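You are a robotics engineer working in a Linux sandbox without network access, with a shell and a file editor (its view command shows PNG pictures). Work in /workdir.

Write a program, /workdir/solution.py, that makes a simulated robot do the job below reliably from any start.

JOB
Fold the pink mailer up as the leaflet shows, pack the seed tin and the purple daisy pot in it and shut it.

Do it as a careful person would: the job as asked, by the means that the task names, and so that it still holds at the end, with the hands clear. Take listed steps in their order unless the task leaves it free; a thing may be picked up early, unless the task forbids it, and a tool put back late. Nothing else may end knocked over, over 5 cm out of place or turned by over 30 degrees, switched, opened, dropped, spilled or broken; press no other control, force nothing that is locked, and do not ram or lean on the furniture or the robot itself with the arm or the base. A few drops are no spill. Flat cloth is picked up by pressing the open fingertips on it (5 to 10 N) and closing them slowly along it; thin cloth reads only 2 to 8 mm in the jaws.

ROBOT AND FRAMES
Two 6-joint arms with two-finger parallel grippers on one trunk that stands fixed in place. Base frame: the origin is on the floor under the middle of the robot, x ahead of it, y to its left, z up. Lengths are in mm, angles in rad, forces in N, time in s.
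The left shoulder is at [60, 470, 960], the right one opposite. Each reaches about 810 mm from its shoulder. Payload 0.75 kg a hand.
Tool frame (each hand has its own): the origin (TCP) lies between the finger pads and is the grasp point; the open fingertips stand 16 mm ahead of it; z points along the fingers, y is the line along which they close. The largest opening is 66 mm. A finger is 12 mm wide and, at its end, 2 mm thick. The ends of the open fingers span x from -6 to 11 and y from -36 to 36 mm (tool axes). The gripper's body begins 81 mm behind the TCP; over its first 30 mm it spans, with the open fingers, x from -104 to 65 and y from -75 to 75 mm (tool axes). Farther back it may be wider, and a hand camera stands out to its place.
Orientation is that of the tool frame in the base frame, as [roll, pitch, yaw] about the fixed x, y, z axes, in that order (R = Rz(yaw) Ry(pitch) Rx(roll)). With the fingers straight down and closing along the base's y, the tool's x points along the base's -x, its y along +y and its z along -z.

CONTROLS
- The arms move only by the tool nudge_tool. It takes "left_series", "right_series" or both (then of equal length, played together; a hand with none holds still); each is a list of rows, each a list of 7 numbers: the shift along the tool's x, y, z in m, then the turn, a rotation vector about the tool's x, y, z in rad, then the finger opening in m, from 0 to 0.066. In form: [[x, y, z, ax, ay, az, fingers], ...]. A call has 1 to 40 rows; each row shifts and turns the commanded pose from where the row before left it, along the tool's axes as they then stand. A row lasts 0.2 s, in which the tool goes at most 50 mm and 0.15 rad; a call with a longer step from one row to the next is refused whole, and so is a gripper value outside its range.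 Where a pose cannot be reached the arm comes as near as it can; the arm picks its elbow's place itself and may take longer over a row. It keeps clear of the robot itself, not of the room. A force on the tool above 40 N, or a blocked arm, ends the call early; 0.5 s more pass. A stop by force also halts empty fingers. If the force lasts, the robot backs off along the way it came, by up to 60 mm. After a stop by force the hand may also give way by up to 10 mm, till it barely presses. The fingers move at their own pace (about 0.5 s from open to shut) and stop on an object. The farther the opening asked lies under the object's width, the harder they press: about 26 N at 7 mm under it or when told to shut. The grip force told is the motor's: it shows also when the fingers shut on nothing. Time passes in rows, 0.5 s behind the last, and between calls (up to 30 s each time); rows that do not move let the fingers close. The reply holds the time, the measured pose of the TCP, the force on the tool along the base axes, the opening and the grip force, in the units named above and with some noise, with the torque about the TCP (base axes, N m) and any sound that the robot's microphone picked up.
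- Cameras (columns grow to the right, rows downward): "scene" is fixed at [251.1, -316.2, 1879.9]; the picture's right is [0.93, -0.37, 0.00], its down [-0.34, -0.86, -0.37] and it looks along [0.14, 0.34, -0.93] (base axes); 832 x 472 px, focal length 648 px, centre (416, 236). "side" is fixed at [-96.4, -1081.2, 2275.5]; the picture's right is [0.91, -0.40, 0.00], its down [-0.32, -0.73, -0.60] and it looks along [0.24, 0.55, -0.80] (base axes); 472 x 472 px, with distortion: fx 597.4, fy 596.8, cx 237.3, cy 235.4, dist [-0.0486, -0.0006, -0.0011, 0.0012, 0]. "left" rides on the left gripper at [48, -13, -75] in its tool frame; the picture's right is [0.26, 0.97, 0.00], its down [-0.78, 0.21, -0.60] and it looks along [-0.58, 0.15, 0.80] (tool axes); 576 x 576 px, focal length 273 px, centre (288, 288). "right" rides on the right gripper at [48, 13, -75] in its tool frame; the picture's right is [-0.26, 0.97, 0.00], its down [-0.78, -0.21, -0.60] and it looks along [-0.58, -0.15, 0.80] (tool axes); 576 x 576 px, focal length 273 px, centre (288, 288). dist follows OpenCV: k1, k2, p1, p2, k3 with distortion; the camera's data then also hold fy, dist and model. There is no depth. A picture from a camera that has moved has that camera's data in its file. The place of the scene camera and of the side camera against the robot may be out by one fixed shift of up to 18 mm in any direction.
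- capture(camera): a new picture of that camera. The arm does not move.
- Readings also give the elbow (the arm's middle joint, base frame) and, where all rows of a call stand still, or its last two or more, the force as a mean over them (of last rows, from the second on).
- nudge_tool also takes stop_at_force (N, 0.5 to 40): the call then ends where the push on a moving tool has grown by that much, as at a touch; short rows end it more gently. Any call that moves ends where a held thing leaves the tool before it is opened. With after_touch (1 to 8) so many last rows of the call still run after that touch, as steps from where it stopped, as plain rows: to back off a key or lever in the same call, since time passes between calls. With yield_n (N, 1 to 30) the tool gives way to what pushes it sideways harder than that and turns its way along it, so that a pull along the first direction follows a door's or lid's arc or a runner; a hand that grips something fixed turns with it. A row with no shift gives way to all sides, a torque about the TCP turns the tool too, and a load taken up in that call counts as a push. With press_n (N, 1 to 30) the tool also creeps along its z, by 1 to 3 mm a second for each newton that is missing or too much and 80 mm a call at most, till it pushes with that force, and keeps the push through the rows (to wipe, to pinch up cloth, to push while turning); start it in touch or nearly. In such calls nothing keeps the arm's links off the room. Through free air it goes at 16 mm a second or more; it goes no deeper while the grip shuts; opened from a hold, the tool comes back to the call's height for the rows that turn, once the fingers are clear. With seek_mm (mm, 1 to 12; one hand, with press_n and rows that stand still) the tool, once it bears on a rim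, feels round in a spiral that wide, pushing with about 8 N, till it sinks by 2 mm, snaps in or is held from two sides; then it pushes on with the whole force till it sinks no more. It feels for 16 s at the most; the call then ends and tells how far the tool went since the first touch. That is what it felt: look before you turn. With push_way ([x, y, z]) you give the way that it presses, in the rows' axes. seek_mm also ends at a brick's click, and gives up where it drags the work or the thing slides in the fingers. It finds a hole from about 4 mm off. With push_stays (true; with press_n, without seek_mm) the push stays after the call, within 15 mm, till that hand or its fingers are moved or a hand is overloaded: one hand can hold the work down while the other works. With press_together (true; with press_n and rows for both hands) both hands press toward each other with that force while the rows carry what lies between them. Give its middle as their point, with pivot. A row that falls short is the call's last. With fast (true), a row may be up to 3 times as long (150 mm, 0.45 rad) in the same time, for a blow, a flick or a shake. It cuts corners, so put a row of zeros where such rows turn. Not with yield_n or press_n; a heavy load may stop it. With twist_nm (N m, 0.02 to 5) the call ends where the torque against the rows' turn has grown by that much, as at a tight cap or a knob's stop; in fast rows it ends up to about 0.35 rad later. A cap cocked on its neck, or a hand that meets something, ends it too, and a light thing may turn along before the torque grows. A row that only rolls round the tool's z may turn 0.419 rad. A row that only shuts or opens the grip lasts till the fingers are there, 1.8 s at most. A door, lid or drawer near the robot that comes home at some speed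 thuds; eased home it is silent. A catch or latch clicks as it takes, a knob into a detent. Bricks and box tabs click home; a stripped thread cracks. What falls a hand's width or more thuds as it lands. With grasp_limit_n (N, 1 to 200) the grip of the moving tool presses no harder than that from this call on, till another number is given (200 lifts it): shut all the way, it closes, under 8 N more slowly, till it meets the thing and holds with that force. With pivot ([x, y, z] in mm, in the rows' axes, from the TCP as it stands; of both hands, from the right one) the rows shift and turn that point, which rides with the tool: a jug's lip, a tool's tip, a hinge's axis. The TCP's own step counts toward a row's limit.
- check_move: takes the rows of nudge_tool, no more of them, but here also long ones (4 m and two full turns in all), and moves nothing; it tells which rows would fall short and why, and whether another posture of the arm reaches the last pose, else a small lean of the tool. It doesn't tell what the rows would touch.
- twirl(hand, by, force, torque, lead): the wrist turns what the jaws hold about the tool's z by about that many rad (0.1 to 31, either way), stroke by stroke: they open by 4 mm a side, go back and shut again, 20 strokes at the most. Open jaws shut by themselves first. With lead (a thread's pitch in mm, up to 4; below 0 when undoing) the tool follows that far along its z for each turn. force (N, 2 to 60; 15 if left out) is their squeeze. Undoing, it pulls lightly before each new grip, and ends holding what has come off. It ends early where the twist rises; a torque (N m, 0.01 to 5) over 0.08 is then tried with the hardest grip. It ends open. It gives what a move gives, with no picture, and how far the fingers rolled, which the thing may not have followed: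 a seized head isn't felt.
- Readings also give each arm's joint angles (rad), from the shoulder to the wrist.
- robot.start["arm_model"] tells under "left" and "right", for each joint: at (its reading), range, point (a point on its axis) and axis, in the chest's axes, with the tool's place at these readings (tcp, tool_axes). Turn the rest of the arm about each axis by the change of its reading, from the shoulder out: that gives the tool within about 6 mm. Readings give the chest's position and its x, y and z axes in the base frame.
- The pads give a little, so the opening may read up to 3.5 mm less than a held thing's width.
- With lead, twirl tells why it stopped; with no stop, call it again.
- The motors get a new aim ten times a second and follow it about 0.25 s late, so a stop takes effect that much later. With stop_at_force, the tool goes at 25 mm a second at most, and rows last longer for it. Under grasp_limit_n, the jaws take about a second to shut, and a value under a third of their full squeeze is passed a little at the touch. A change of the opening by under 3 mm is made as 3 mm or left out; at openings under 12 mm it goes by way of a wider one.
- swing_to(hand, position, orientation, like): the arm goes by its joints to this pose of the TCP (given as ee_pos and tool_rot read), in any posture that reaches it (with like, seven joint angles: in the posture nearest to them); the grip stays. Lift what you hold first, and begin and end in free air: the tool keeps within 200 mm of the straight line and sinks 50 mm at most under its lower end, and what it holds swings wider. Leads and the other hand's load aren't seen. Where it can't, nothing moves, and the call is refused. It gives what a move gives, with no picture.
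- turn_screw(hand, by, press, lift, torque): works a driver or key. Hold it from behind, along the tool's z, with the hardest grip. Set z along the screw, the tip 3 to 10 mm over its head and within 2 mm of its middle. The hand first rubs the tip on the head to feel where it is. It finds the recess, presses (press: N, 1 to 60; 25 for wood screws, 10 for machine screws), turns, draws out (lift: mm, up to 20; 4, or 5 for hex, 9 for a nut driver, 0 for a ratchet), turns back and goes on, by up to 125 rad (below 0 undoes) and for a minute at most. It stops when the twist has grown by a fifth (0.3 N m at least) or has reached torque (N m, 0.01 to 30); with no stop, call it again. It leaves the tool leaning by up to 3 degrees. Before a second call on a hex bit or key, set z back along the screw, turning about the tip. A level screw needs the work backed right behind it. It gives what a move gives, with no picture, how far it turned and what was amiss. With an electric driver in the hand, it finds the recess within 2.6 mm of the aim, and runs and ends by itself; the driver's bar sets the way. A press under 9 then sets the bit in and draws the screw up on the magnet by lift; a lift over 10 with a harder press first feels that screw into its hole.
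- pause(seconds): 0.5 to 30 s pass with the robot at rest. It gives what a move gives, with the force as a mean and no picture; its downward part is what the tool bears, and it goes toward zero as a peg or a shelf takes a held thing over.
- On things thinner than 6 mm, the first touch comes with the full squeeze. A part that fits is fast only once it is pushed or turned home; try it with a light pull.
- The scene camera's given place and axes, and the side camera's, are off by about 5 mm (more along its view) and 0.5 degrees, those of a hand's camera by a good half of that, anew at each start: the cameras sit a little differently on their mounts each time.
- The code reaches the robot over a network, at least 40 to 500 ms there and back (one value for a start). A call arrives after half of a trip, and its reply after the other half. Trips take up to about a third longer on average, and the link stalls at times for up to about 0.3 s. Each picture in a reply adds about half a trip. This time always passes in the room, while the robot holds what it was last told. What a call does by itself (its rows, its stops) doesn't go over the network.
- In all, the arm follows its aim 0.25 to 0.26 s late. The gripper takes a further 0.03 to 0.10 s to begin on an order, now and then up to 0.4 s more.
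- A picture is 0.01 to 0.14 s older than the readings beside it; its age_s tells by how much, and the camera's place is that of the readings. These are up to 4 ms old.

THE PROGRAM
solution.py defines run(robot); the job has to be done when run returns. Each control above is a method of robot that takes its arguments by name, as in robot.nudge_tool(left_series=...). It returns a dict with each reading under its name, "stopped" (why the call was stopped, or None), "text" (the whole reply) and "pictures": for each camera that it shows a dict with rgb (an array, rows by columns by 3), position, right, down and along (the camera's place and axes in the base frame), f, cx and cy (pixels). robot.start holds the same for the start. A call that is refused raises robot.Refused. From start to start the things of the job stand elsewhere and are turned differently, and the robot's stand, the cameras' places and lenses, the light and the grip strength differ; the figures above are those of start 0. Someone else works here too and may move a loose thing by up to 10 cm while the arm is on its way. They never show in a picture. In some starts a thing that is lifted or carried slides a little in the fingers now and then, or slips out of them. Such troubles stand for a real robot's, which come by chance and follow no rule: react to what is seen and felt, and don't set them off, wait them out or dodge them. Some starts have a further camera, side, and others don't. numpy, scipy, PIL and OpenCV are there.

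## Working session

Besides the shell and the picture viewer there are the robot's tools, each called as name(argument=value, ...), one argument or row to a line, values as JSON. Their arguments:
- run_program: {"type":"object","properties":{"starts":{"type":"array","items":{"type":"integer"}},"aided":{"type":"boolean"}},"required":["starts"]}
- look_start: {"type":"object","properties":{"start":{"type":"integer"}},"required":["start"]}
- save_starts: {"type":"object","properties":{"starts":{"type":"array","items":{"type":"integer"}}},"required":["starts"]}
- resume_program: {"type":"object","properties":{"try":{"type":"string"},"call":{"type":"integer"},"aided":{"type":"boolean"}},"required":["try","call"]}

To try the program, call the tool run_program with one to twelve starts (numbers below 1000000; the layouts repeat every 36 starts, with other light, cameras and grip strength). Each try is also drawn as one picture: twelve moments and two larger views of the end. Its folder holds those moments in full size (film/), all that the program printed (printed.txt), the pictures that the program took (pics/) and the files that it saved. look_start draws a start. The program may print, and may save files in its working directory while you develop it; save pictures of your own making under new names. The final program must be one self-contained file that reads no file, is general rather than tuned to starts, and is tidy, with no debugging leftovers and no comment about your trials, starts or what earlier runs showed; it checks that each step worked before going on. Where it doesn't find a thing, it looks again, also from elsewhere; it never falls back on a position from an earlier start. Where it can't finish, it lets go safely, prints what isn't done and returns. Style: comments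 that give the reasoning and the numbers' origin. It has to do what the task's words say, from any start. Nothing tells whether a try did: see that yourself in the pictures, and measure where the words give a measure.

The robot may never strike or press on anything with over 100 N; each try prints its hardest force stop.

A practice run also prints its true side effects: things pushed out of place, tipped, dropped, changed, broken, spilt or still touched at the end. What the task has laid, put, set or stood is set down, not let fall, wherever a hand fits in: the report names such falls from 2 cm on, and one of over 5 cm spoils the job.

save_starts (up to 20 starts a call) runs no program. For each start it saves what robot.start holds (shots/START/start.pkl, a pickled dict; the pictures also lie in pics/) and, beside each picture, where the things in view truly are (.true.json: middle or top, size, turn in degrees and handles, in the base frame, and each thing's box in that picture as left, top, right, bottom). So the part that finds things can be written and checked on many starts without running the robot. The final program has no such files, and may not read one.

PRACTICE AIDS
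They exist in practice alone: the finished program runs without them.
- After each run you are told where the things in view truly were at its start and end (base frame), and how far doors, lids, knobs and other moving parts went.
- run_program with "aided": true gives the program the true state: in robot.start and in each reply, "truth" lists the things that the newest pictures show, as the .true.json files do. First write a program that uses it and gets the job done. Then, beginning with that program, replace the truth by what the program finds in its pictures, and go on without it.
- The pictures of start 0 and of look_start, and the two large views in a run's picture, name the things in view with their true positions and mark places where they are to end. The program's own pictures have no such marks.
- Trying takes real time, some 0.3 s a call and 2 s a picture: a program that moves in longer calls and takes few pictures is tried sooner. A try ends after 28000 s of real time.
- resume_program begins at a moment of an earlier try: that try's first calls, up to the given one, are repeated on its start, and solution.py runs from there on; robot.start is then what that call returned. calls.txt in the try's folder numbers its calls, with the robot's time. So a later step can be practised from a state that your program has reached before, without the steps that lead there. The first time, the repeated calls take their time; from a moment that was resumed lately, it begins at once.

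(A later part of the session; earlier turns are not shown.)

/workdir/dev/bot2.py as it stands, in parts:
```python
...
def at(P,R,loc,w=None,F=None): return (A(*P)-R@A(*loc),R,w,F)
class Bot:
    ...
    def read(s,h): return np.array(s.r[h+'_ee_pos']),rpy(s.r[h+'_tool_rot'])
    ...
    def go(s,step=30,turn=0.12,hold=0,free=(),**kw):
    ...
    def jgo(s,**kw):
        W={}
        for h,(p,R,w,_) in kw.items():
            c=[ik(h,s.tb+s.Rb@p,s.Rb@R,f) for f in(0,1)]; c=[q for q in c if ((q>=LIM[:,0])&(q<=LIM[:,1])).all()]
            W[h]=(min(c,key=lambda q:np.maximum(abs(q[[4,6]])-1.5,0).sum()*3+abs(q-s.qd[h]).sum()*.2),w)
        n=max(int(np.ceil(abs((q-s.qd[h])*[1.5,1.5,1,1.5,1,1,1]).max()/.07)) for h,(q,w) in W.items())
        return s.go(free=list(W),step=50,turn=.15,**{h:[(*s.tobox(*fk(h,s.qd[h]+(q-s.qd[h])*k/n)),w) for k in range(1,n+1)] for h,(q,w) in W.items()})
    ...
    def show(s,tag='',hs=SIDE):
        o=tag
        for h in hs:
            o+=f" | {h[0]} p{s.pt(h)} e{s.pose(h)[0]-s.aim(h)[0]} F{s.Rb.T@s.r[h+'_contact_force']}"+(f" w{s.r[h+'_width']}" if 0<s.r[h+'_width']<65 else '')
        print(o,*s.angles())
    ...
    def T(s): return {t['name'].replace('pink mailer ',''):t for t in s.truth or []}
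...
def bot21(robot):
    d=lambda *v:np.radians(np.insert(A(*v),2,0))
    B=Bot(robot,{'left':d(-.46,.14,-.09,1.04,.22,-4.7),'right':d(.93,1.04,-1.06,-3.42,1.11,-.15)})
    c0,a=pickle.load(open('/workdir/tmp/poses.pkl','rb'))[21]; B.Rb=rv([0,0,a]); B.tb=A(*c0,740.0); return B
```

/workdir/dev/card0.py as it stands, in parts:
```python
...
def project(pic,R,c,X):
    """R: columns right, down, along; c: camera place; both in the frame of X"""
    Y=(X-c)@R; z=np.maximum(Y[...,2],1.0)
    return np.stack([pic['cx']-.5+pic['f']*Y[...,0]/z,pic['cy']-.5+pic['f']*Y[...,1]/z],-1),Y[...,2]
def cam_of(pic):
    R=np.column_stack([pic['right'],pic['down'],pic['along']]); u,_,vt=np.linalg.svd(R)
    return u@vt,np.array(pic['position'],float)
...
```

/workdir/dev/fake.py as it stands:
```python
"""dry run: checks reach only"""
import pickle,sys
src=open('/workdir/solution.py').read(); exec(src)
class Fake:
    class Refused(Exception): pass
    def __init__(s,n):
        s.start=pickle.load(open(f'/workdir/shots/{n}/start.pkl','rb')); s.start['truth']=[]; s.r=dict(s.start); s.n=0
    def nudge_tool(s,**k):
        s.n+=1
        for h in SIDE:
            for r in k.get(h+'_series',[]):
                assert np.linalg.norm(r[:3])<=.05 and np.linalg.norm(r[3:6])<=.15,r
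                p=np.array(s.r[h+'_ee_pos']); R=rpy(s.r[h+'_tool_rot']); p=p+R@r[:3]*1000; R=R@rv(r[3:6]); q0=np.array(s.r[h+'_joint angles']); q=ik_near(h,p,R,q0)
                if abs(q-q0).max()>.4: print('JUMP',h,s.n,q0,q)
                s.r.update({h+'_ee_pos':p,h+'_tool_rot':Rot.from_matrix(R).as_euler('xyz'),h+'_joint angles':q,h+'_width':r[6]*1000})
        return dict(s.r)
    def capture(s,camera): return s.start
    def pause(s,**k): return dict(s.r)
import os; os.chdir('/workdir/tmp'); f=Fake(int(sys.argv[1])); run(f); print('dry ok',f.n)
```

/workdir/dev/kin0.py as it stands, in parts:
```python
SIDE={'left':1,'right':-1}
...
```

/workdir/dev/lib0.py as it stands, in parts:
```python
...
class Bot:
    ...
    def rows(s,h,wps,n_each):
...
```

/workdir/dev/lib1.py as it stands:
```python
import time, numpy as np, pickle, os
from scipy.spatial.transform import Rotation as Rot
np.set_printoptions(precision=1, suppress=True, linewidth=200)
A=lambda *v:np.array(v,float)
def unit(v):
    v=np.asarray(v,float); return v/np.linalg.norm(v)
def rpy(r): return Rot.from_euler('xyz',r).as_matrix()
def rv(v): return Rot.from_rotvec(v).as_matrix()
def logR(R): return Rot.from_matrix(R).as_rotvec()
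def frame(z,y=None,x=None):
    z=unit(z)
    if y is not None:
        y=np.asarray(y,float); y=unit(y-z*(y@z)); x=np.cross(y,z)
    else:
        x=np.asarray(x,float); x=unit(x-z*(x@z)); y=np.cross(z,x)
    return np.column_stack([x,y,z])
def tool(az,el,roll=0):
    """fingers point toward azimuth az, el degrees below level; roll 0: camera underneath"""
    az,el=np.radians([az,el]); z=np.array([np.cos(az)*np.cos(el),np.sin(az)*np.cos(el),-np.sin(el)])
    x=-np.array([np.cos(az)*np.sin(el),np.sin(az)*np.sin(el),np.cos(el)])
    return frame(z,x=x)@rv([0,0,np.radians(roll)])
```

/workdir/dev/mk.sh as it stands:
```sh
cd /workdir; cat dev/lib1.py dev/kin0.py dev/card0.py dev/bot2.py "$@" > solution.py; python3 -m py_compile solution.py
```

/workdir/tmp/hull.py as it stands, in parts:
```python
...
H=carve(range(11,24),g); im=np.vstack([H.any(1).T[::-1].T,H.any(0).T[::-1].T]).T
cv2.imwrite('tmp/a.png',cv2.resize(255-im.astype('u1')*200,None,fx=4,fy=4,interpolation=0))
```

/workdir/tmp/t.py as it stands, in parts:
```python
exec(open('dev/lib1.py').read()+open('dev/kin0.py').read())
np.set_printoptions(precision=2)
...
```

run_program(
  starts=[21],
  aided=true,
)

```text
start 21: the program ran to its end; ended at 11 s after 5 calls; force stops 0; side effects: none; picture: runs/013_start21/film.png
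truly, at the start (base frame, mm): pink mailer middle [344.0, 71.0, 741.0], turned -89.0 degrees; seed tin middle [460.0, -129.0, 749.0], turned 55.0 degrees; pink mailer inside top [348.0, 71.0, 743.0], turned -89.0 degrees; purple daisy pot middle [611.0, -109.0, 758.0], turned -142.0 degrees; pink mailer left back ear middle [427.0, 176.0, 741.0], turned to 0.0 degrees (shut 90.0, open 0.0); pink mailer left outer wall middle [342.0, 187.0, 741.0], turned to -0.0 degrees (shut 90.0, open 0.0); pink mailer left wall top middle [341.0, 223.0, 741.0], turned to 0.0 degrees (shut 90.0, open 0.0); pink mailer back wall middle [430.0, 73.0, 741.0], turned to -0.0 degrees (shut 90.0, open 0.0); pink mailer left inner wall middle [341.0, 258.0, 741.0], turned to 0.0 degrees (shut 90.0, open 0.0); pink mailer left front ear middle [257.0, 174.0, 741.0], turned to -0.0 degrees (shut 90.0, open 0.0); pink mailer left lid wing middle [514.0, 170.0, 741.0], turned to 0.0 degrees (shut 90.0, open 0.0); pink mailer front wall middle [258.0, 70.0, 741.0], turned to -0.0 degrees (shut 90.0, open 0.0); pink mailer lid middle [515.0, 74.0, 741.0], turned to -0.0 degrees (shut 90.0, open 0.0); pink mailer right back ear middle [430.0, -31.0, 741.0], turned to 0.0 degrees (shut 90.0, open 0.0); pink mailer right outer wall middle [345.0, -45.0, 741.0], turned to -0.0 degrees (shut 90.0, open 0.0); pink mailer right lid wing middle [517.0, -22.0, 741.0], turned to 0.0 degrees (shut 90.0, open 0.0)
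truly, at the end (base frame, mm): pink mailer middle [344.0, 71.0, 741.0], turned -89.0 degrees; seed tin middle [460.0, -129.0, 749.0], turned 55.0 degrees; pink mailer inside top [348.0, 71.0, 743.0], turned -89.0 degrees; purple daisy pot middle [611.0, -109.0, 758.0], turned -142.0 degrees; pink mailer right inner wall middle [347.0, -116.0, 741.0], turned to 0.0 degrees (shut 90.0, open 0.0); pink mailer right wall top middle [346.0, -80.0, 741.0], turned to 0.0 degrees (shut 90.0, open 0.0); pink mailer right outer wall middle [345.0, -45.0, 741.0], turned to -0.0 degrees (shut 90.0, open 0.0); pink mailer right back ear middle [430.0, -31.0, 741.0], turned to 0.0 degrees (shut 90.0, open 0.0); pink mailer right front ear middle [260.0, -34.0, 741.0], turned to -0.0 degrees (shut 90.0, open 0.0); pink mailer right lid wing middle [517.0, -22.0, 741.0], turned to 0.0 degrees (shut 90.0, open 0.0); pink mailer back wall middle [430.0, 73.0, 741.0], turned to -0.0 degrees (shut 90.0, open 0.0); pink mailer front wall middle [258.0, 70.0, 741.0], turned to -0.0 degrees (shut 90.0, open 0.0); pink mailer left outer wall middle [342.0, 187.0, 741.0], turned to -0.0 degrees (shut 90.0, open 0.0); pink mailer left wall top middle [341.0, 223.0, 741.0], turned to 0.0 degrees (shut 90.0, open 0.0); pink mailer left inner wall middle [341.0, 258.0, 741.0], turned to 0.0 degrees (shut 90.0, open 0.0); pink mailer left front ear middle [257.0, 174.0, 741.0], turned to -0.0 degrees (shut 90.0, open 0.0)
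truly, parts that move: pink mailer left back ear turns from 90 (shut) to 0 (open) degrees: 0 at the start, 0 to 0 on the way, 0 at the end; pink mailer left outer wall turns from 90 (shut) to 0 (open) degrees: -0 at the start, -0 to -0 on the way, -0 at the end; pink mailer left wall top turns from 90 (shut) to 0 (open) degrees: 0 at the start, 0 to 0 on the way, 0 at the end; pink mailer back wall turns from 90 (shut) to 0 (open) degrees: -0 at the start, -0 to -0 on the way, -0 at the end; pink mailer left inner wall turns from 90 (shut) to 0 (open) degrees: 0 at the start, 0 to 0 on the way, 0 at the end; pink mailer left front ear turns from 90 (shut) to 0 (open) degrees: -0 at the start, -0 to -0 on the way, -0 at the end; pink mailer left lid wing turns from 90 (shut) to 0 (open) degrees: 0 at the start, 0 to 0 on the way, 0 at the end; pink mailer front wall turns from 90 (shut) to 0 (open) degrees: -0 at the start, -0 to -0 on the way, -0 at the end
, 776.0]}, {'name': 'pink mailer right inner wall', 'centre': [347.0, -116.0, 741.0], 'handles': [[347.0, -140.0, 741.0]], 'moves': 'turns', 'axis': [-1.0, -0.02, 0.0], 'pivot': [346.0, -84.0, 741.0], 'now': 0.0, 'shut_open': [90.0, 0.0]}, {'name': 'pink mailer right wall top', 'centre': [346.0, -80.0, 741.0], 'moves': 'turns', 'axis': [-1.0, -0.02, 0.0], 'pivot': [346.0, -77.0, 741.0], 'now': 0.0, 'shut_open': [90.0, 0.0]}, {'name': 'pink mailer right outer wall', 'centre': [345.0, -45.0, 741.0], 'moves': 'turns', 'axis': [-1.0, -0.02, 0.0], 'pivot': [345.0, -12.0, 741.0], 'now': -0.0, 'shut_open': [90.0, 0.0]}, {'name': 'pink mailer right back ear', 'centre': [430.0, -31.0, 741.0], 'handles': [[427.0, -49.0, 741.0]], 'moves': 'turns', 'axis': [-1.0, -0.02, 0.0], 'pivot': [432.0, -7.0, 741.0], 'now': 0.0, 'shut_open':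 [90.0, 0.0]}, {'name': 'pink mailer right front ear', 'centre': [260.0, -34.0, 741.0], 'handles': [[264.0, -52.0, 741.0]], 'moves': 'turns', 'axis': [-1.0, -0.02, 0.0], 'pivot': [258.0, -10.0, 741.0], 'now': -0.0, 'shut_open': [90.0, 0.0]}, {'name': 'pink mailer right lid wing', 'centre': [517.0, -22.0, 741.0], 'handles': [[527.0, -46.0, 741.0]], 'moves': 'turns', 'axis': [-1.0, -0.02, 0.0], 'pivot': [515.0, 2.0, 741.0], 'now': 0.0, 'shut_open': [90.0, 0.0]}, {'name': 'pink mailer back wall', 'centre': [430.0, 73.0, 741.0], 'moves': 'turns', 'axis': [0.02, -1.0, 0.0], 'pivot': [398.0, 72.0, 741.0], 'now': -0.0, 'shut_open': [90.0, 0.0]}, {'name': 'pink mailer front wall', 'centre': [258.0, 70.0, 741.0], 'moves': 'turns', 'axis': [-0.02, 1.0, 0.0], 'pivot': [290.0, 71.0, 741.0], 'now': -0.0, 'shut_open': [90.0, 0.0]}, {'name': 'pink mailer left outer wall', 'centre': [342.0, 187.0, 741.0], 'moves': 'turns', 'axis': [1.0, 0.02, 0.0], 'pivot': [342.0, 155.0, 741.0], 'now': -0.0, 'shut_open': [90.0, 0.0]}, {'name': 'pink mailer left wall top', 'centre': [341.0, 223.0, 741.0], 'moves': 'turns', 'axis': [1.0, 0.02, 0.0], 'pivot': [341.0, 220.0, 741.0], 'now': 0.0, 'shut_open': [90.0, 0.0]}, {'name': 'pink mailer left inner wall', 'centre': [341.0, 258.0, 741.0], 'handles': [[340.0, 283.0, 741.0]], 'moves': 'turns', 'axis': [1.0, 0.02, 0.0], 'pivot': [341.0, 226.0, 741.0], 'now': 0.0, 'shut_open': [90.0, 0.0]}, {'name': 'pink mailer left front ear', 'centre': [257.0, 174.0, 741.0], 'handles': [[261.0, 192.0, 741.0]], 'moves': 'turns', 'axis': [1.0, 0.02, 0.0], 'pivot': [255.0, 150.0, 741.0], 'now': -0.0, 'shut_open': [90.0, 0.0]}], 'pictures': {}}
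```

```bash
cd /workdir; sed "s/'truth'.*//" runs/013_start21/printed.txt | cut -c1-1500
```

```text
{'stopped': None, 'text': "left hand would fall short: row 5, 6 (row 5: the arm would meet the robot's body; short by 44.0 mm and 0.0 rad; no clear posture reaches the last pose from here)", 'left hand would fall short': "row 5, 6 (row 5: the arm would meet the robot's body; short by 44.0 mm and 0.0 rad; no clear posture reaches the last pose from here)", 
{'stopped': None, 'text': "left hand would fall short: row 4 (row 4: the arm would meet the robot's body; short by 50.0 mm and 0.0 rad; no clear posture reaches the last pose from here)", 'left hand would fall short': "row 4 (row 4: the arm would meet the robot's body; short by 50.0 mm and 0.0 rad; no clear posture reaches the last pose from here)", 
{'stopped': None, 'text': 'left hand would fall short: row 2 (row 2: the arm would meet the other arm; short by 84.0 mm and 0.0 rad; no clear posture reaches the last pose from here)', 'left hand would fall short': 'row 2 (row 2: the arm would meet the other arm; short by 84.0 mm and 0.0 rad; no clear posture reaches the last pose from here)', 
```

```bash
cd /workdir; cat > dev/e8.py <<'E'
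import re
def run(robot):
    B=bot21(robot); B.Rb=np.eye(3); B.tb=np.zeros(3); B.dq={h:np.zeros(7) for h in SIDE}; out=open('out.txt','w')
    def lim(tag,h,pre,p0,p1,R):
        p0,p1=A(*p0),A(*p1)
        for it in range(2):
            pc,Rc=B.cmd[h]; rows=[]; P=[p0+(p1-p0)*k/20 for k in range(21)]
            for p in [A(*x) for x in pre]+P: rows.append([float(x) for x in(*(Rc.T@(p-pc)/1000),*logR(Rc.T@R),B.w[h]/1000)]); pc,Rc=p,R
            t=robot.check_move(**{h+'_series':rows})['text']; m=re.search(r'\(row (\d+): ([^;]*)',t)
            if not m: print(tag,'free',file=out); return
            k=int(m[1])-1-len(pre)
            if k<1: print(tag,'early',t,file=out); return
            p0,p1=P[k-1],P[k]
        print(tag,p0,m[2],file=out)
    B.jgo(left=(A(320,200,1000),tool(0,90,0),0,None))
    for ro in(0,90,180):
        for z in(700,730,760,800,830): lim(f'down ro{ro}','left',[(350,100,950)],(350,100,z),(100,100,z),tool(0,90,ro*.95))
    for ro in(0,90): lim(f'top ro{ro}','left',[],(100,100,950),(100,100,800),tool(0,90,ro))
    B.jgo(right=(A(350,-100,900),tool(0,90,0),0,None))
    for ro in(0,90): lim(f'hands down ro{ro} right {B.read("right")[0]}','left',[],(350,200,900),(350,-100,900),tool(0,90,ro))
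    for el in(70,55):
        B.jgo(right=(A(350,0,850),tool(90,el,0),0,None),left=(A(350,200,900),tool(-90,el,0),0,None))
        for dx in(0,30): lim(f'hands el{el} right {B.read("right")[0]}','left',[],(350+dx,200,850),(350+dx,-100,850),tool(-90,el,0))
    B.jgo(left=(A(350,200,900),tool(-90,40,-90),0,None))
    for z in(740,780,830): lim(f'side roll-90','left',[],(350,200,z),(100,200,z),tool(-90,40,-90))
    for z in(740,780,830): lim(f'side az-60','left',[],(350,200,z),(100,200,z),tool(-60,40,-90))
    out.close()
E
sh dev/mk.sh dev/e8.py
```

```text
(no output)
```

run_program(
  starts=[21],
)

```text
start 21: the program ran to its end; ended at 45 s after 63 calls; force stops 0; side effects: none; picture: runs/014_start21/film.png
truly, at the start (base frame, mm): pink mailer middle [344.0, 71.0, 741.0], turned -89.0 degrees; seed tin middle [460.0, -129.0, 749.0], turned 55.0 degrees; pink mailer inside top [348.0, 71.0, 743.0], turned -89.0 degrees; purple daisy pot middle [611.0, -109.0, 758.0], turned -142.0 degrees; pink mailer left back ear middle [427.0, 176.0, 741.0], turned to 0.0 degrees (shut 90.0, open 0.0); pink mailer left outer wall middle [342.0, 187.0, 741.0], turned to -0.0 degrees (shut 90.0, open 0.0); pink mailer left wall top middle [341.0, 223.0, 741.0], turned to 0.0 degrees (shut 90.0, open 0.0); pink mailer back wall middle [430.0, 73.0, 741.0], turned to -0.0 degrees (shut 90.0, open 0.0); pink mailer left inner wall middle [341.0, 258.0, 741.0], turned to 0.0 degrees (shut 90.0, open 0.0); pink mailer left front ear middle [257.0, 174.0, 741.0], turned to -0.0 degrees (shut 90.0, open 0.0); pink mailer left lid wing middle [514.0, 170.0, 741.0], turned to 0.0 degrees (shut 90.0, open 0.0); pink mailer front wall middle [258.0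, 70.0, 741.0], turned to -0.0 degrees (shut 90.0, open 0.0); pink mailer lid middle [515.0, 74.0, 741.0], turned to -0.0 degrees (shut 90.0, open 0.0); pink mailer right back ear middle [430.0, -31.0, 741.0], turned to 0.0 degrees (shut 90.0, open 0.0); pink mailer right outer wall middle [345.0, -45.0, 741.0], turned to -0.0 degrees (shut 90.0, open 0.0); pink mailer right lid wing middle [517.0, -22.0, 741.0], turned to 0.0 degrees (shut 90.0, open 0.0)
truly, at the end (base frame, mm): pink mailer middle [344.0, 71.0, 741.0], turned -89.0 degrees; seed tin middle [460.0, -129.0, 749.0], turned 55.0 degrees; pink mailer inside top [348.0, 71.0, 743.0], turned -89.0 degrees; purple daisy pot middle [611.0, -109.0, 758.0], turned -142.0 degrees; pink mailer right outer wall middle [345.0, -45.0, 741.0], turned to -0.0 degrees (shut 90.0, open 0.0); pink mailer right wall top middle [346.0, -80.0, 741.0], turned to 0.0 degrees (shut 90.0, open 0.0); pink mailer right back ear middle [430.0, -31.0, 741.0], turned to 0.0 degrees (shut 90.0, open 0.0); pink mailer right front ear middle [260.0, -34.0, 741.0], turned to -0.0 degrees (shut 90.0, open 0.0); pink mailer back wall middle [430.0, 73.0, 741.0], turned to -0.0 degrees (shut 90.0, open 0.0); pink mailer front wall middle [258.0, 70.0, 741.0], turned to -0.0 degrees (shut 90.0, open 0.0); pink mailer right inner wall middle [347.0, -116.0, 741.0], turned to 0.0 degrees (shut 90.0, open 0.0); pink mailer left outer wall middle [342.0, 187.0, 741.0], turned to -0.0 degrees (shut 90.0, open 0.0); pink mailer left wall top middle [341.0, 223.0, 741.0], turned to 0.0 degrees (shut 90.0, open 0.0); pink mailer left inner wall middle [341.0, 258.0, 741.0], turned to 0.0 degrees (shut 90.0, open 0.0); pink mailer left back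 ear middle [427.0, 176.0, 741.0], turned to 0.0 degrees (shut 90.0, open 0.0); pink mailer left front ear middle [257.0, 174.0, 741.0], turned to -0.0 degrees (shut 90.0, open 0.0)
truly, parts that move: pink mailer left back ear turns from 90 (shut) to 0 (open) degrees: 0 at the start, 0 to 0 on the way, 0 at the end; pink mailer left outer wall turns from 90 (shut) to 0 (open) degrees: -0 at the start, -0 to -0 on the way, -0 at the end; pink mailer left wall top turns from 90 (shut) to 0 (open) degrees: 0 at the start, 0 to 0 on the way, 0 at the end; pink mailer back wall turns from 90 (shut) to 0 (open) degrees: -0 at the start, -0 to -0 on the way, -0 at the end; pink mailer left inner wall turns from 90 (shut) to 0 (open) degrees: 0 at the start, 0 to 0 on the way, 0 at the end; pink mailer left front ear turns from 90 (shut) to 0 (open) degrees: -0 at the start, -0 to -0 on the way, -0 at the end; pink mailer left lid wing turns from 90 (shut) to 0 (open) degrees: 0 at the start, 0 to 0 on the way, 0 at the end; pink mailer front wall turns from 90 (shut) to 0 (open) degrees: -0 at the start, -0 to -0 on the way, -0 at the end
```

```bash
cd /workdir; cat runs/014*/out.txt | cut -c1-200
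```

```text
down ro0 free
down ro0 free
down ro0 free
down ro0 [188.8 100.  800. ] the arm would meet the robot's body
down ro0 [183.8 100.  830. ] the arm would meet the robot's body
down ro90 early left hand would fall short: row 2, 3, 4, 5, 6, 7, 8, 9, 10, 11, 12, 13, 14, 15, 16, 17, 18, 19, 20, 21, 22 (row 2: the arm would meet the robot's body; short by 5.0 mm and 0.0 rad; no 
down ro90 [249.4 100.  730. ] the arm would meet the robot's body
down ro90 free
down ro90 [193.1 100.  800. ] the arm would meet the robot's body
down ro90 [179.4 100.  830. ] the arm would meet the robot's body
down ro180 early left hand would fall short: row 2, 3, 4, 5, 6, 7, 8, 9, 10, 11, 12, 13, 14, 15, 16, 17, 18, 19, 20, 21, 22 (row 2: the arm would meet the robot's body; short by 7.0 mm and 0.0 rad; no
down ro180 [278.1 100.  730. ] the arm would meet the robot's body
down ro180 [203.1 100.  760. ] the arm would meet the robot's body
down ro180 [192.5 100.  800. ] the arm would meet the robot's body
down ro180 [178.8 100.  830. ] the arm would meet the robot's body
top ro0 early left hand would fall short: row 1, 2, 3, 4, 5, 6, 7, 8, 9, 10, 11, 12, 13, 14, 15, 16, 17, 18, 19, 20, 21 (row 1: the arm would meet the robot's body; short by 7.0 mm and 0.0 rad; no cle
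top ro90 early left hand would fall short: row 1, 2, 3, 4, 5, 6, 7, 8, 9, 10, 11, 12, 13, 14, 15, 16, 17, 18, 19, 20, 21 (row 1: the arm would meet the robot's body; short by 4.0 mm and 0.017 rad; no 
hands down ro0 right [ 346.7 -103.8  890.8] [350.  -17.5 900. ] the arm would meet the other arm
hands down ro90 right [ 346.7 -103.8  890.8] [350.   54.5 900. ] the arm would meet the other arm
hands el70 right [353.6  -4.5 843.4] [350.   59.8 850. ] the arm would meet the other arm
hands el70 right [353.6  -4.5 843.4] [380.  56. 850.] the arm would meet the other arm
hands el55 right [350.2   0.7 844.5] [350.  -19.8 850. ] the arm would meet the other arm
hands el55 right [350.2   0.7 844.5] [380.  -19.8 850. ] the arm would meet the other arm
side roll-90 [235. 200. 740.] the arm would meet the robot's body
side roll-90 free
side roll-90 [188.8 200.  830. ] the arm would meet the robot's body
side az-60 [268.1 200.  740. ] the arm would meet the robot's body
side az-60 [245. 200. 780.] the arm would meet the robot's body
side az-60 [243.1 200.  830. ] the arm would meet the robot's body
```

```bash
cd /workdir; cat >> dev/bot2.py <<'E'
import builtins
_out=open('out.txt','w')
def print(*a,**k): builtins.print(*a,file=_out,flush=True)
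E
sed -i 's/^import os; os.chdir.*/f=Fake(int(sys.argv[1])); run(f); builtins.print("dry ok",f.n)/; s#^src=open#import os; os.chdir("/workdir/tmp"); src=open#' dev/fake.py
cat > dev/e7.py <<'E'
def run(robot):
    B=bot21(robot); TIP=(2.5,0,15); PAD=(2.5,33,16); B.loc['left']=A(*PAD)
    RR=tool(80,50,0); PR=A(86,-20,0); RL=tool(-90,72,-90); U=80
    B.jgo(left=at((U,137,90),RL,PAD,66),right=at(PR+[0,0,90],RR,TIP,0))
    B.go(left=at((U,137,25),RL,PAD),right=at(PR+[0,0,25],RR,TIP,0),free=LR); B.show('a')
    B.go(left=at((U,137,5),RL,PAD),right=at(PR+[0,0,7],RR,TIP,0),free=LR); B.show('b')
    B.go(left=[at((U,137,0),RL,PAD),(None,None,None,(0,0,-3))],right=[at(PR+[0,0,4],RR,TIP),(None,None,None,(0,0,-12))],step=3); B.show('hold')
    B.go(left=[at((U,130,0),RL,PAD),(None,None,None,(0,-5,-2))],step=3); B.show('edge')
    def P(a,r=50.3,F=0,d=0):
        a=np.radians(a); return at((U,79.85+r*np.cos(a)+d*np.sin(a),r*np.sin(a)-d*np.cos(a)),RL,PAD,None,(0,-F*np.cos(a),-F*np.sin(a)))
    B.go(left=[P(a,F=5) for a in(0,5,10,15)]); B.show('15',['left'])
    B.go(left=[P(a,F=5) for a in(20,25,30)]); B.show('30',['left'])
    B.go(left=[P(30),P(30,58)]); B.show('off',['left'])
    B.r=robot.pause(seconds=3); B.truth=B.r['truth']; B.show('wait',['left'])
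    B.go(left=[at((U,140,10),RL,PAD),at((U,140,0),RL,PAD),at((U,122,0),RL,PAD)],step=8); B.show('under',['left'])
    cur=10
    for tgt,back in((45,10),(70,20),(90,30),(120,40),(150,50)):
        B.go(left=[P(a,42,d=1) for a in np.linspace(cur,tgt,8)],step=10); B.show(f'to {tgt}',['left'])
        for a in np.linspace(tgt,back,3)[1:]:
            B.go(left=[P(x,42,d=1) for x in np.linspace(a+(tgt-back)/2,a,4)],step=10); B.show(f'  back {a:.0f}',['left'])
        cur=back
    for k in range(3):
        B.r=robot.pause(seconds=5); B.truth=B.r['truth']; B.show('wait',['left'])
E
sh dev/mk.sh dev/e7.py; python3 dev/fake.py 21 | tail -3; grep JUMP tmp/out.txt
```

```text
dry ok 24
```

run_program(
  starts=[21],
  aided=true,
)

```text
start 21: the program ran to its end; ended at 75 s after 28 calls; force stops 0; side effects: gift box back is still touched; picture: runs/015_start21/film.png
truly, at the start (base frame, mm): pink mailer middle [344.0, 71.0, 741.0], turned -89.0 degrees; seed tin middle [460.0, -129.0, 749.0], turned 55.0 degrees; pink mailer inside top [348.0, 71.0, 743.0], turned -89.0 degrees; purple daisy pot middle [611.0, -109.0, 758.0], turned -142.0 degrees; pink mailer left back ear middle [427.0, 176.0, 741.0], turned to 0.0 degrees (shut 90.0, open 0.0); pink mailer left outer wall middle [342.0, 187.0, 741.0], turned to -0.0 degrees (shut 90.0, open 0.0); pink mailer left wall top middle [341.0, 223.0, 741.0], turned to 0.0 degrees (shut 90.0, open 0.0); pink mailer back wall middle [430.0, 73.0, 741.0], turned to -0.0 degrees (shut 90.0, open 0.0); pink mailer left inner wall middle [341.0, 258.0, 741.0], turned to 0.0 degrees (shut 90.0, open 0.0); pink mailer left front ear middle [257.0, 174.0, 741.0], turned to -0.0 degrees (shut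 90.0, open 0.0); pink mailer left lid wing middle [514.0, 170.0, 741.0], turned to 0.0 degrees (shut 90.0, open 0.0); pink mailer front wall middle [258.0, 70.0, 741.0], turned to -0.0 degrees (shut 90.0, open 0.0); pink mailer lid middle [515.0, 74.0, 741.0], turned to -0.0 degrees (shut 90.0, open 0.0); pink mailer right back ear middle [430.0, -31.0, 741.0], turned to 0.0 degrees (shut 90.0, open 0.0); pink mailer right outer wall middle [345.0, -45.0, 741.0], turned to -0.0 degrees (shut 90.0, open 0.0); pink mailer right lid wing middle [517.0, -22.0, 741.0], turned to 0.0 degrees (shut 90.0, open 0.0)
truly, at the end (base frame, mm): pink mailer middle [348.0, 70.0, 742.0], turned -90.0 degrees; seed tin middle [460.0, -129.0, 749.0], turned 55.0 degrees; pink mailer inside top [352.0, 70.0, 743.0], turned -90.0 degrees; purple daisy pot middle [611.0, -109.0, 758.0], turned -142.0 degrees; pink mailer back wall middle [434.0, 71.0, 741.0], turned to 0.0 degrees (shut 90.0, open 0.0); pink mailer left back ear middle [433.0, 160.0, 763.0], turned to 66.6 degrees (shut 90.0, open 0.0); pink mailer right back ear middle [433.0, -33.0, 742.0], turned to 0.1 degrees (shut 90.0, open 0.0); pink mailer lid middle [519.0, 71.0, 741.0], turned to 0.0 degrees (shut 90.0, open 0.0); pink mailer left outer wall middle [348.0, 186.0, 742.0], turned to 0.0 degrees (shut 90.0, open 0.0); pink mailer right lid wing middle [519.0, -25.0, 742.0], turned to 0.0 degrees (shut 90.0, open 0.0); pink mailer left lid wing middle [519.0, 167.0, 742.0], turned to 0.0 degrees (shut 90.0, open 0.0); pink mailer left wall top middle [347.0, 222.0, 742.0], turned to 0.0 degrees (shut 90.0, open 0.0); pink mailer right outer wall middle [348.0, -46.0, 742.0], turned to 0.0 degrees (shut 90.0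, open 0.0); pink mailer left inner wall middle [347.0, 258.0, 742.0], turned to 0.0 degrees (shut 90.0, open 0.0); pink mailer right wall top middle [348.0, -81.0, 742.0], turned to -0.0 degrees (shut 90.0, open 0.0); pink mailer tuck flap middle [600.0, 71.0, 742.0], turned to -0.0 degrees (shut 90.0, open 0.0)
truly, parts that move: pink mailer left back ear turns from 90 (shut) to 0 (open) degrees: 0 at the start, 0 to 124.8 on the way, 66.6 at the end; pink mailer left outer wall turns from 90 (shut) to 0 (open) degrees: -0 at the start, -0 to -0 on the way, 0 at the end; pink mailer left wall top turns from 90 (shut) to 0 (open) degrees: 0 at the start, 0 to 0 on the way, 0 at the end; pink mailer back wall turns from 90 (shut) to 0 (open) degrees: -0 at the start, -0 to -0 on the way, 0 at the end; pink mailer left inner wall turns from 90 (shut) to 0 (open) degrees: 0 at the start, 0 to 0 on the way, 0 at the end; pink mailer left front ear turns from 90 (shut) to 0 (open) degrees: -0 at the start, -0 to -0 on the way, -0 at the end; pink mailer left lid wing turns from 90 (shut) to 0 (open) degrees: 0 at the start, 0 to 0 on the way, 0 at the end; pink mailer front wall turns from 90 (shut) to 0 (open) degrees: -0 at the start, -0 to -0 on the way, -0 at the end
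```

```bash
cd /workdir; cat runs/015*/out.txt | cut -c1-200
```

```text
a | l p[ 79.  137.7  26.6] e[-0.9  0.8  1.7] F[ 0.2 -0.7  2.5] | r p[ 87.2 -23.1  19.7] e[ 1.1 -2.9 -5.2] F[-5.8 -4.9  3. ] box[ 0.3 -0.3  1. ] -89.0 0 
b | l p[ 81. 139.   5.] e[ 1.2  1.9 -0.2] F[-4.1  3.3  2.2] | r p[ 87.9 -21.4   6. ] e[ 1.9 -1.4 -1. ] F[-5.1 -4.9  4.6] box[ 0.3 -0.3  1. ] -89.0 0 
hold | l p[ 84.  135.3  -0.2] e[ 3.7 -1.6  0. ] F[-0.6  1.5  2.7] | r p[ 88.4 -19.7   4.2] e[2.3 0.3 0.2] F[-4.  -5.7 15.8] box[0.3 0.7 2. ] -89.0 0 
edge | l p[ 81.7 130.2  -1.3] e[ 1.9  0.3 -1.2] F[-3.9  9.6  5.2] | r p[ 88.5 -19.8   4.1] e[2.4 0.2 0.1] F[-5.  -5.6 16.1] box[0.3 0.7 2. ] -89.0 0 
15 | l p[ 81.6 129.4   8.9] e[ 2.   1.1 -4.1] F[ 2.6  3.7 -5.8] box[0.3 0.7 2. ] -89.0 0 lbe=12
30 | l p[ 81.5 125.5  20.7] e[ 1.8  2.2 -4.4] F[ 0.1  5.7 -4.2] box[0.3 0.7 2. ] -89.0 0 lbe=26
off | l p[ 79.6 128.3  24.9] e[-0.5 -1.8 -4.1] F[ 5.6 -4.9 -4.1] box[0.3 0.7 2. ] -89.0 0 lbe=7
wait | l p[ 79.1 128.8  25.3] e[-1.  -1.3 -3.7] F[ 5.5 -3.4 -4.3] box[0.3 0.7 2. ] -89.0 0 lbe=7
under | l p[ 83.6 128.7  -1.5] e[ 4.3  6.6 -1.6] F[-8.1  9.3  4.4] box[0.3 0.7 2. ] -89.0 0 lbe=7
to 45 | l p[ 83.2 115.   25.3] e[ 3.4  4.6 -3.9] F[ 1.8  1.4 -3.1] box[0.3 0.7 2. ] -89.0 0 lbe=44
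  back 28 | l p[ 81.6 116.8  18.1] e[ 1.6 -0.8 -0.4] F[-0.2  1.3  2.6] box[0.3 0.7 2. ] -89.0 0 lbe=38
  back 10 | l p[ 81.7 121.3   6.5] e[ 1.7 -0.1  0.3] F[ 1.  -0.1  2.6] box[0.3 0.7 2. ] -89.0 0 lbe=26
to 70 | l p[81.4 95.2 35.1] e[ 1.4 -0.1 -4.2] F[-3.6  3.9 -1.3] box[0.3 0.7 2. ] -89.0 0 lbe=71
  back 45 | l p[ 79.5 110.6  24.2] e[-0.6  0.2 -5. ] F[ 3.9 -1.9 -0.3] box[0.3 0.7 2. ] -89.0 0 lbe=48
  back 20 | l p[ 81.2 118.7  13.5] e[ 0.9 -0.9  0.1] F[ 1.  -0.2  2.6] box[0.3 0.7 2. ] -89.0 0 lbe=34
to 90 | l p[82.4 82.1 42.4] e[2.3 1.2 0.4] F[-5.5  6.1  1.4] box[0.3 0.7 2. ] -89.0 0 lbe=90
  back 60 | l p[ 79.5 100.7  31.7] e[-0.5 -1.1 -4.3] F[ 5.9 -5.  -3.1] box[0.3 0.7 2. ] -89.0 0 lbe=63
  back 30 | l p[ 79.8 115.   20.6] e[-0.5 -1.7  0.5] F[-1.4  1.4  2.7] box[0.3 0.7 2. ] -89.0 0 lbe=45
to 120 | l p[87.5 66.9 39.3] e[7.2 7.  2.4] F[-8.2 12.2  6. ] box[0.3 0.7 2. ] -89.0 0 lbe=111
  back 80 | l p[81.  88.3 36.5] e[ 1.2 -0.1 -4.9] F[ 7.3 -4.3 -2.9] box[0.3 0.7 2. ] -89.0 0 lbe=81
  back 40 | l p[ 80.2 112.5  23.9] e[-0.  -0.2 -2.3] F[ 1.8 -0.5  2.6] box[0.3 0.7 2. ] -89.0 0 lbe=57
to 150 | l p[99.3 60.8 27. ] e[19.4 16.7  5. ] F[-8.3 17.6 12. ] box[ 4.2 -1.4  2. ] -90.0 0 lbe=125
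  back 100 | l p[79.2 73.9 35.8] e[-0.9  0.1 -6. ] F[ 7.1 -5.5 -3.3] box[ 4.2 -1.4  2. ] -90.0 0 lbe=99
  back 50 | l p[ 79.3 105.3  27.7] e[-0.8 -2.5 -4. ] F[ 7.  -4.6 -4.1] box[ 4.2 -1.4  2. ] -90.0 0 lbe=67
wait | l p[ 79.1 105.9  28.5] e[-1.  -1.9 -3.2] F[ 4.7 -3.8 -3.3] box[ 4.2 -1.4  2. ] -90.0 0 lbe=67
wait | l p[ 79.3 105.8  29.3] e[-0.8 -2.  -2.4] F[ 4.2 -3.4 -2.6] box[ 4.2 -1.4  2. ] -90.0 0 lbe=67
wait | l p[ 79.3 106.   29.8] e[-0.7 -1.7 -1.8] F[ 2.1 -1.6 -2.1] box[ 4.2 -1.4  2. ] -90.0 0 lbe=67
```

```bash
cd /workdir; cat > tmp/lay.py <<'E'
exec(open('dev/lib1.py').read()+open('dev/card0.py').read())
import json,glob
poses=pickle.load(open('tmp/poses.pkl','rb')); tiles=[]
for n in range(36):
    st=pickle.load(open(f'shots/{n}/start.pkl','rb')); c0,a=poses[n]; T={}
    for f in glob.glob(f'shots/{n}/pics/*.true.json'):
        for t in json.load(open(f))['things']: T[t['name']]=t
    Rb=rv([0,0,a])[:2,:2]
    g=lambda k:(np.round(Rb.T@(A(*T[k]['centre'][:2])-c0)).astype(int) if k in T else None)
    print(n,np.round(c0).astype(int),round(np.degrees(a)),'tin',g('seed tin'),'pot',g('purple daisy pot'),end='\n' if n%2 else '  |  ')
    S=4.0; xs=np.arange(900,100,-S); ys=np.arange(500,-400,-S); X=np.stack([*np.meshgrid(xs,ys,indexing='ij'),np.full((len(xs),len(ys)),740.)],-1)
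    ims=[]
    for cam in('scene','side'):
        pic=st['pictures'][cam]; R,c=cam_of(pic); xy,z=project(pic,R,c,X); ims.append(cv2.remap(pic['rgb'],xy[...,0].astype('f4'),xy[...,1].astype('f4'),1))
    im=np.where((ims[1].astype(int).sum(2)>ims[0].astype(int).sum(2)+120)[...,None],ims[1],ims[0]).copy()
    cv2.line(im,(0,int(750/S)),(300,int(750/S)),(255,0,0),1); cv2.drawMarker(im,(int(500/S),int(500/S)),(0,255,0),0,10); cv2.putText(im,str(n),(2,14),0,.5,(255,255,0),1); tiles.append(im)
cv2.imwrite('tmp/a.png',np.vstack([np.hstack(tiles[i:i+6]) for i in range(0,36,6)])[...,::-1])
E
python3 tmp/lay.py
```

```text
0 [319 202] -8 tin [  50 -279] pot [ 198 -174]  |  1 [346 153] -11 tin [ 297 -253] pot [ 139 -225]
2 [312  73] 7 tin [ -10 -304] pot [ 137 -168]  |  3 [367 128] 19 tin [ -48 -271] pot [  71 -165]
4 [324 155] -7 tin [  75 -262] pot [ 238 -186]  |  5 [344  59] 16 tin [ 131 -327] pot [ -55 -314]
6 [246  59] 4 tin [ 135 -264] pot [ 266 -230]  |  7 [384  85] 22 tin [-144 -171] pot [ 137 -339]
8 [358 133] 0 tin [ -46 -292] pot [ 200 -187]  |  9 [346 169] 35 tin [-145 -176] pot [  28 -301]
10 [316  40] 24 tin [ 143 -154] pot [ 205 -192]  |  11 [384 121] 3 tin [ -76 -276] pot [ 212 -188]
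12 [301  15] 3 tin [ 270 -136] pot [ 139 -210]  |  13 [345 136] -24 tin [  91 -251] pot [ 167 -190]
14 [328  94] -36 tin [ 151 -221] pot [ 296 -132]  |  15 [274 -14] -17 tin [ 264 -138] pot [ 177 -200]
16 [243  57] -12 tin [ 104 -321] pot [ 115 -231]  |  17 [406 121] 27 tin [-143 -165] pot [-101 -288]
18 [236   3] -8 tin [  78 -275] pot [ 266 -214]  |  19 [347 144] 33 tin [ -40 -385] pot [  42 -288]
20 [261  68] -11 tin [ 189 -226] pot [ 178 -144]  |  21 [344  71] 1 tin [ 113 -202] pot [ 264 -184]
22 [328  54] 16 tin [ -94 -236] pot [ -25 -362]  |  23 [269 153] -22 tin [ 149 -198] pot [ 284 -181]
24 [331  73] -5 tin [ 296 -272] pot [ 188 -174]  |  25 [316 165] 3 tin [ 170 -175] pot [  29 -306]
26 [300  93] 17 tin [ 147 -185] pot [  71 -264]  |  27 [385 114] 31 tin [-231 -225] pot [  21 -348]
28 [283 -14] 11 tin [ 176 -246] pot [ 263 -193]  |  29 [345 100] -22 tin [  60 -317] pot [ 140 -204]
30 [304 130] 1 tin [  19 -333] pot [ 154 -236]  |  31 [300 106] -2 tin [ -11 -339] pot [ 173 -196]
32 [311 166] 5 tin [ 270 -272] pot [  69 -309]  |  33 [398 203] 2 tin [ 142 -339] pot [ 105 -232]
34 [284  84] -31 tin [ 144 -195] pot [358 -75]  |  35 [336 113] 29 tin [ -74 -361] pot [-182 -301]
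```

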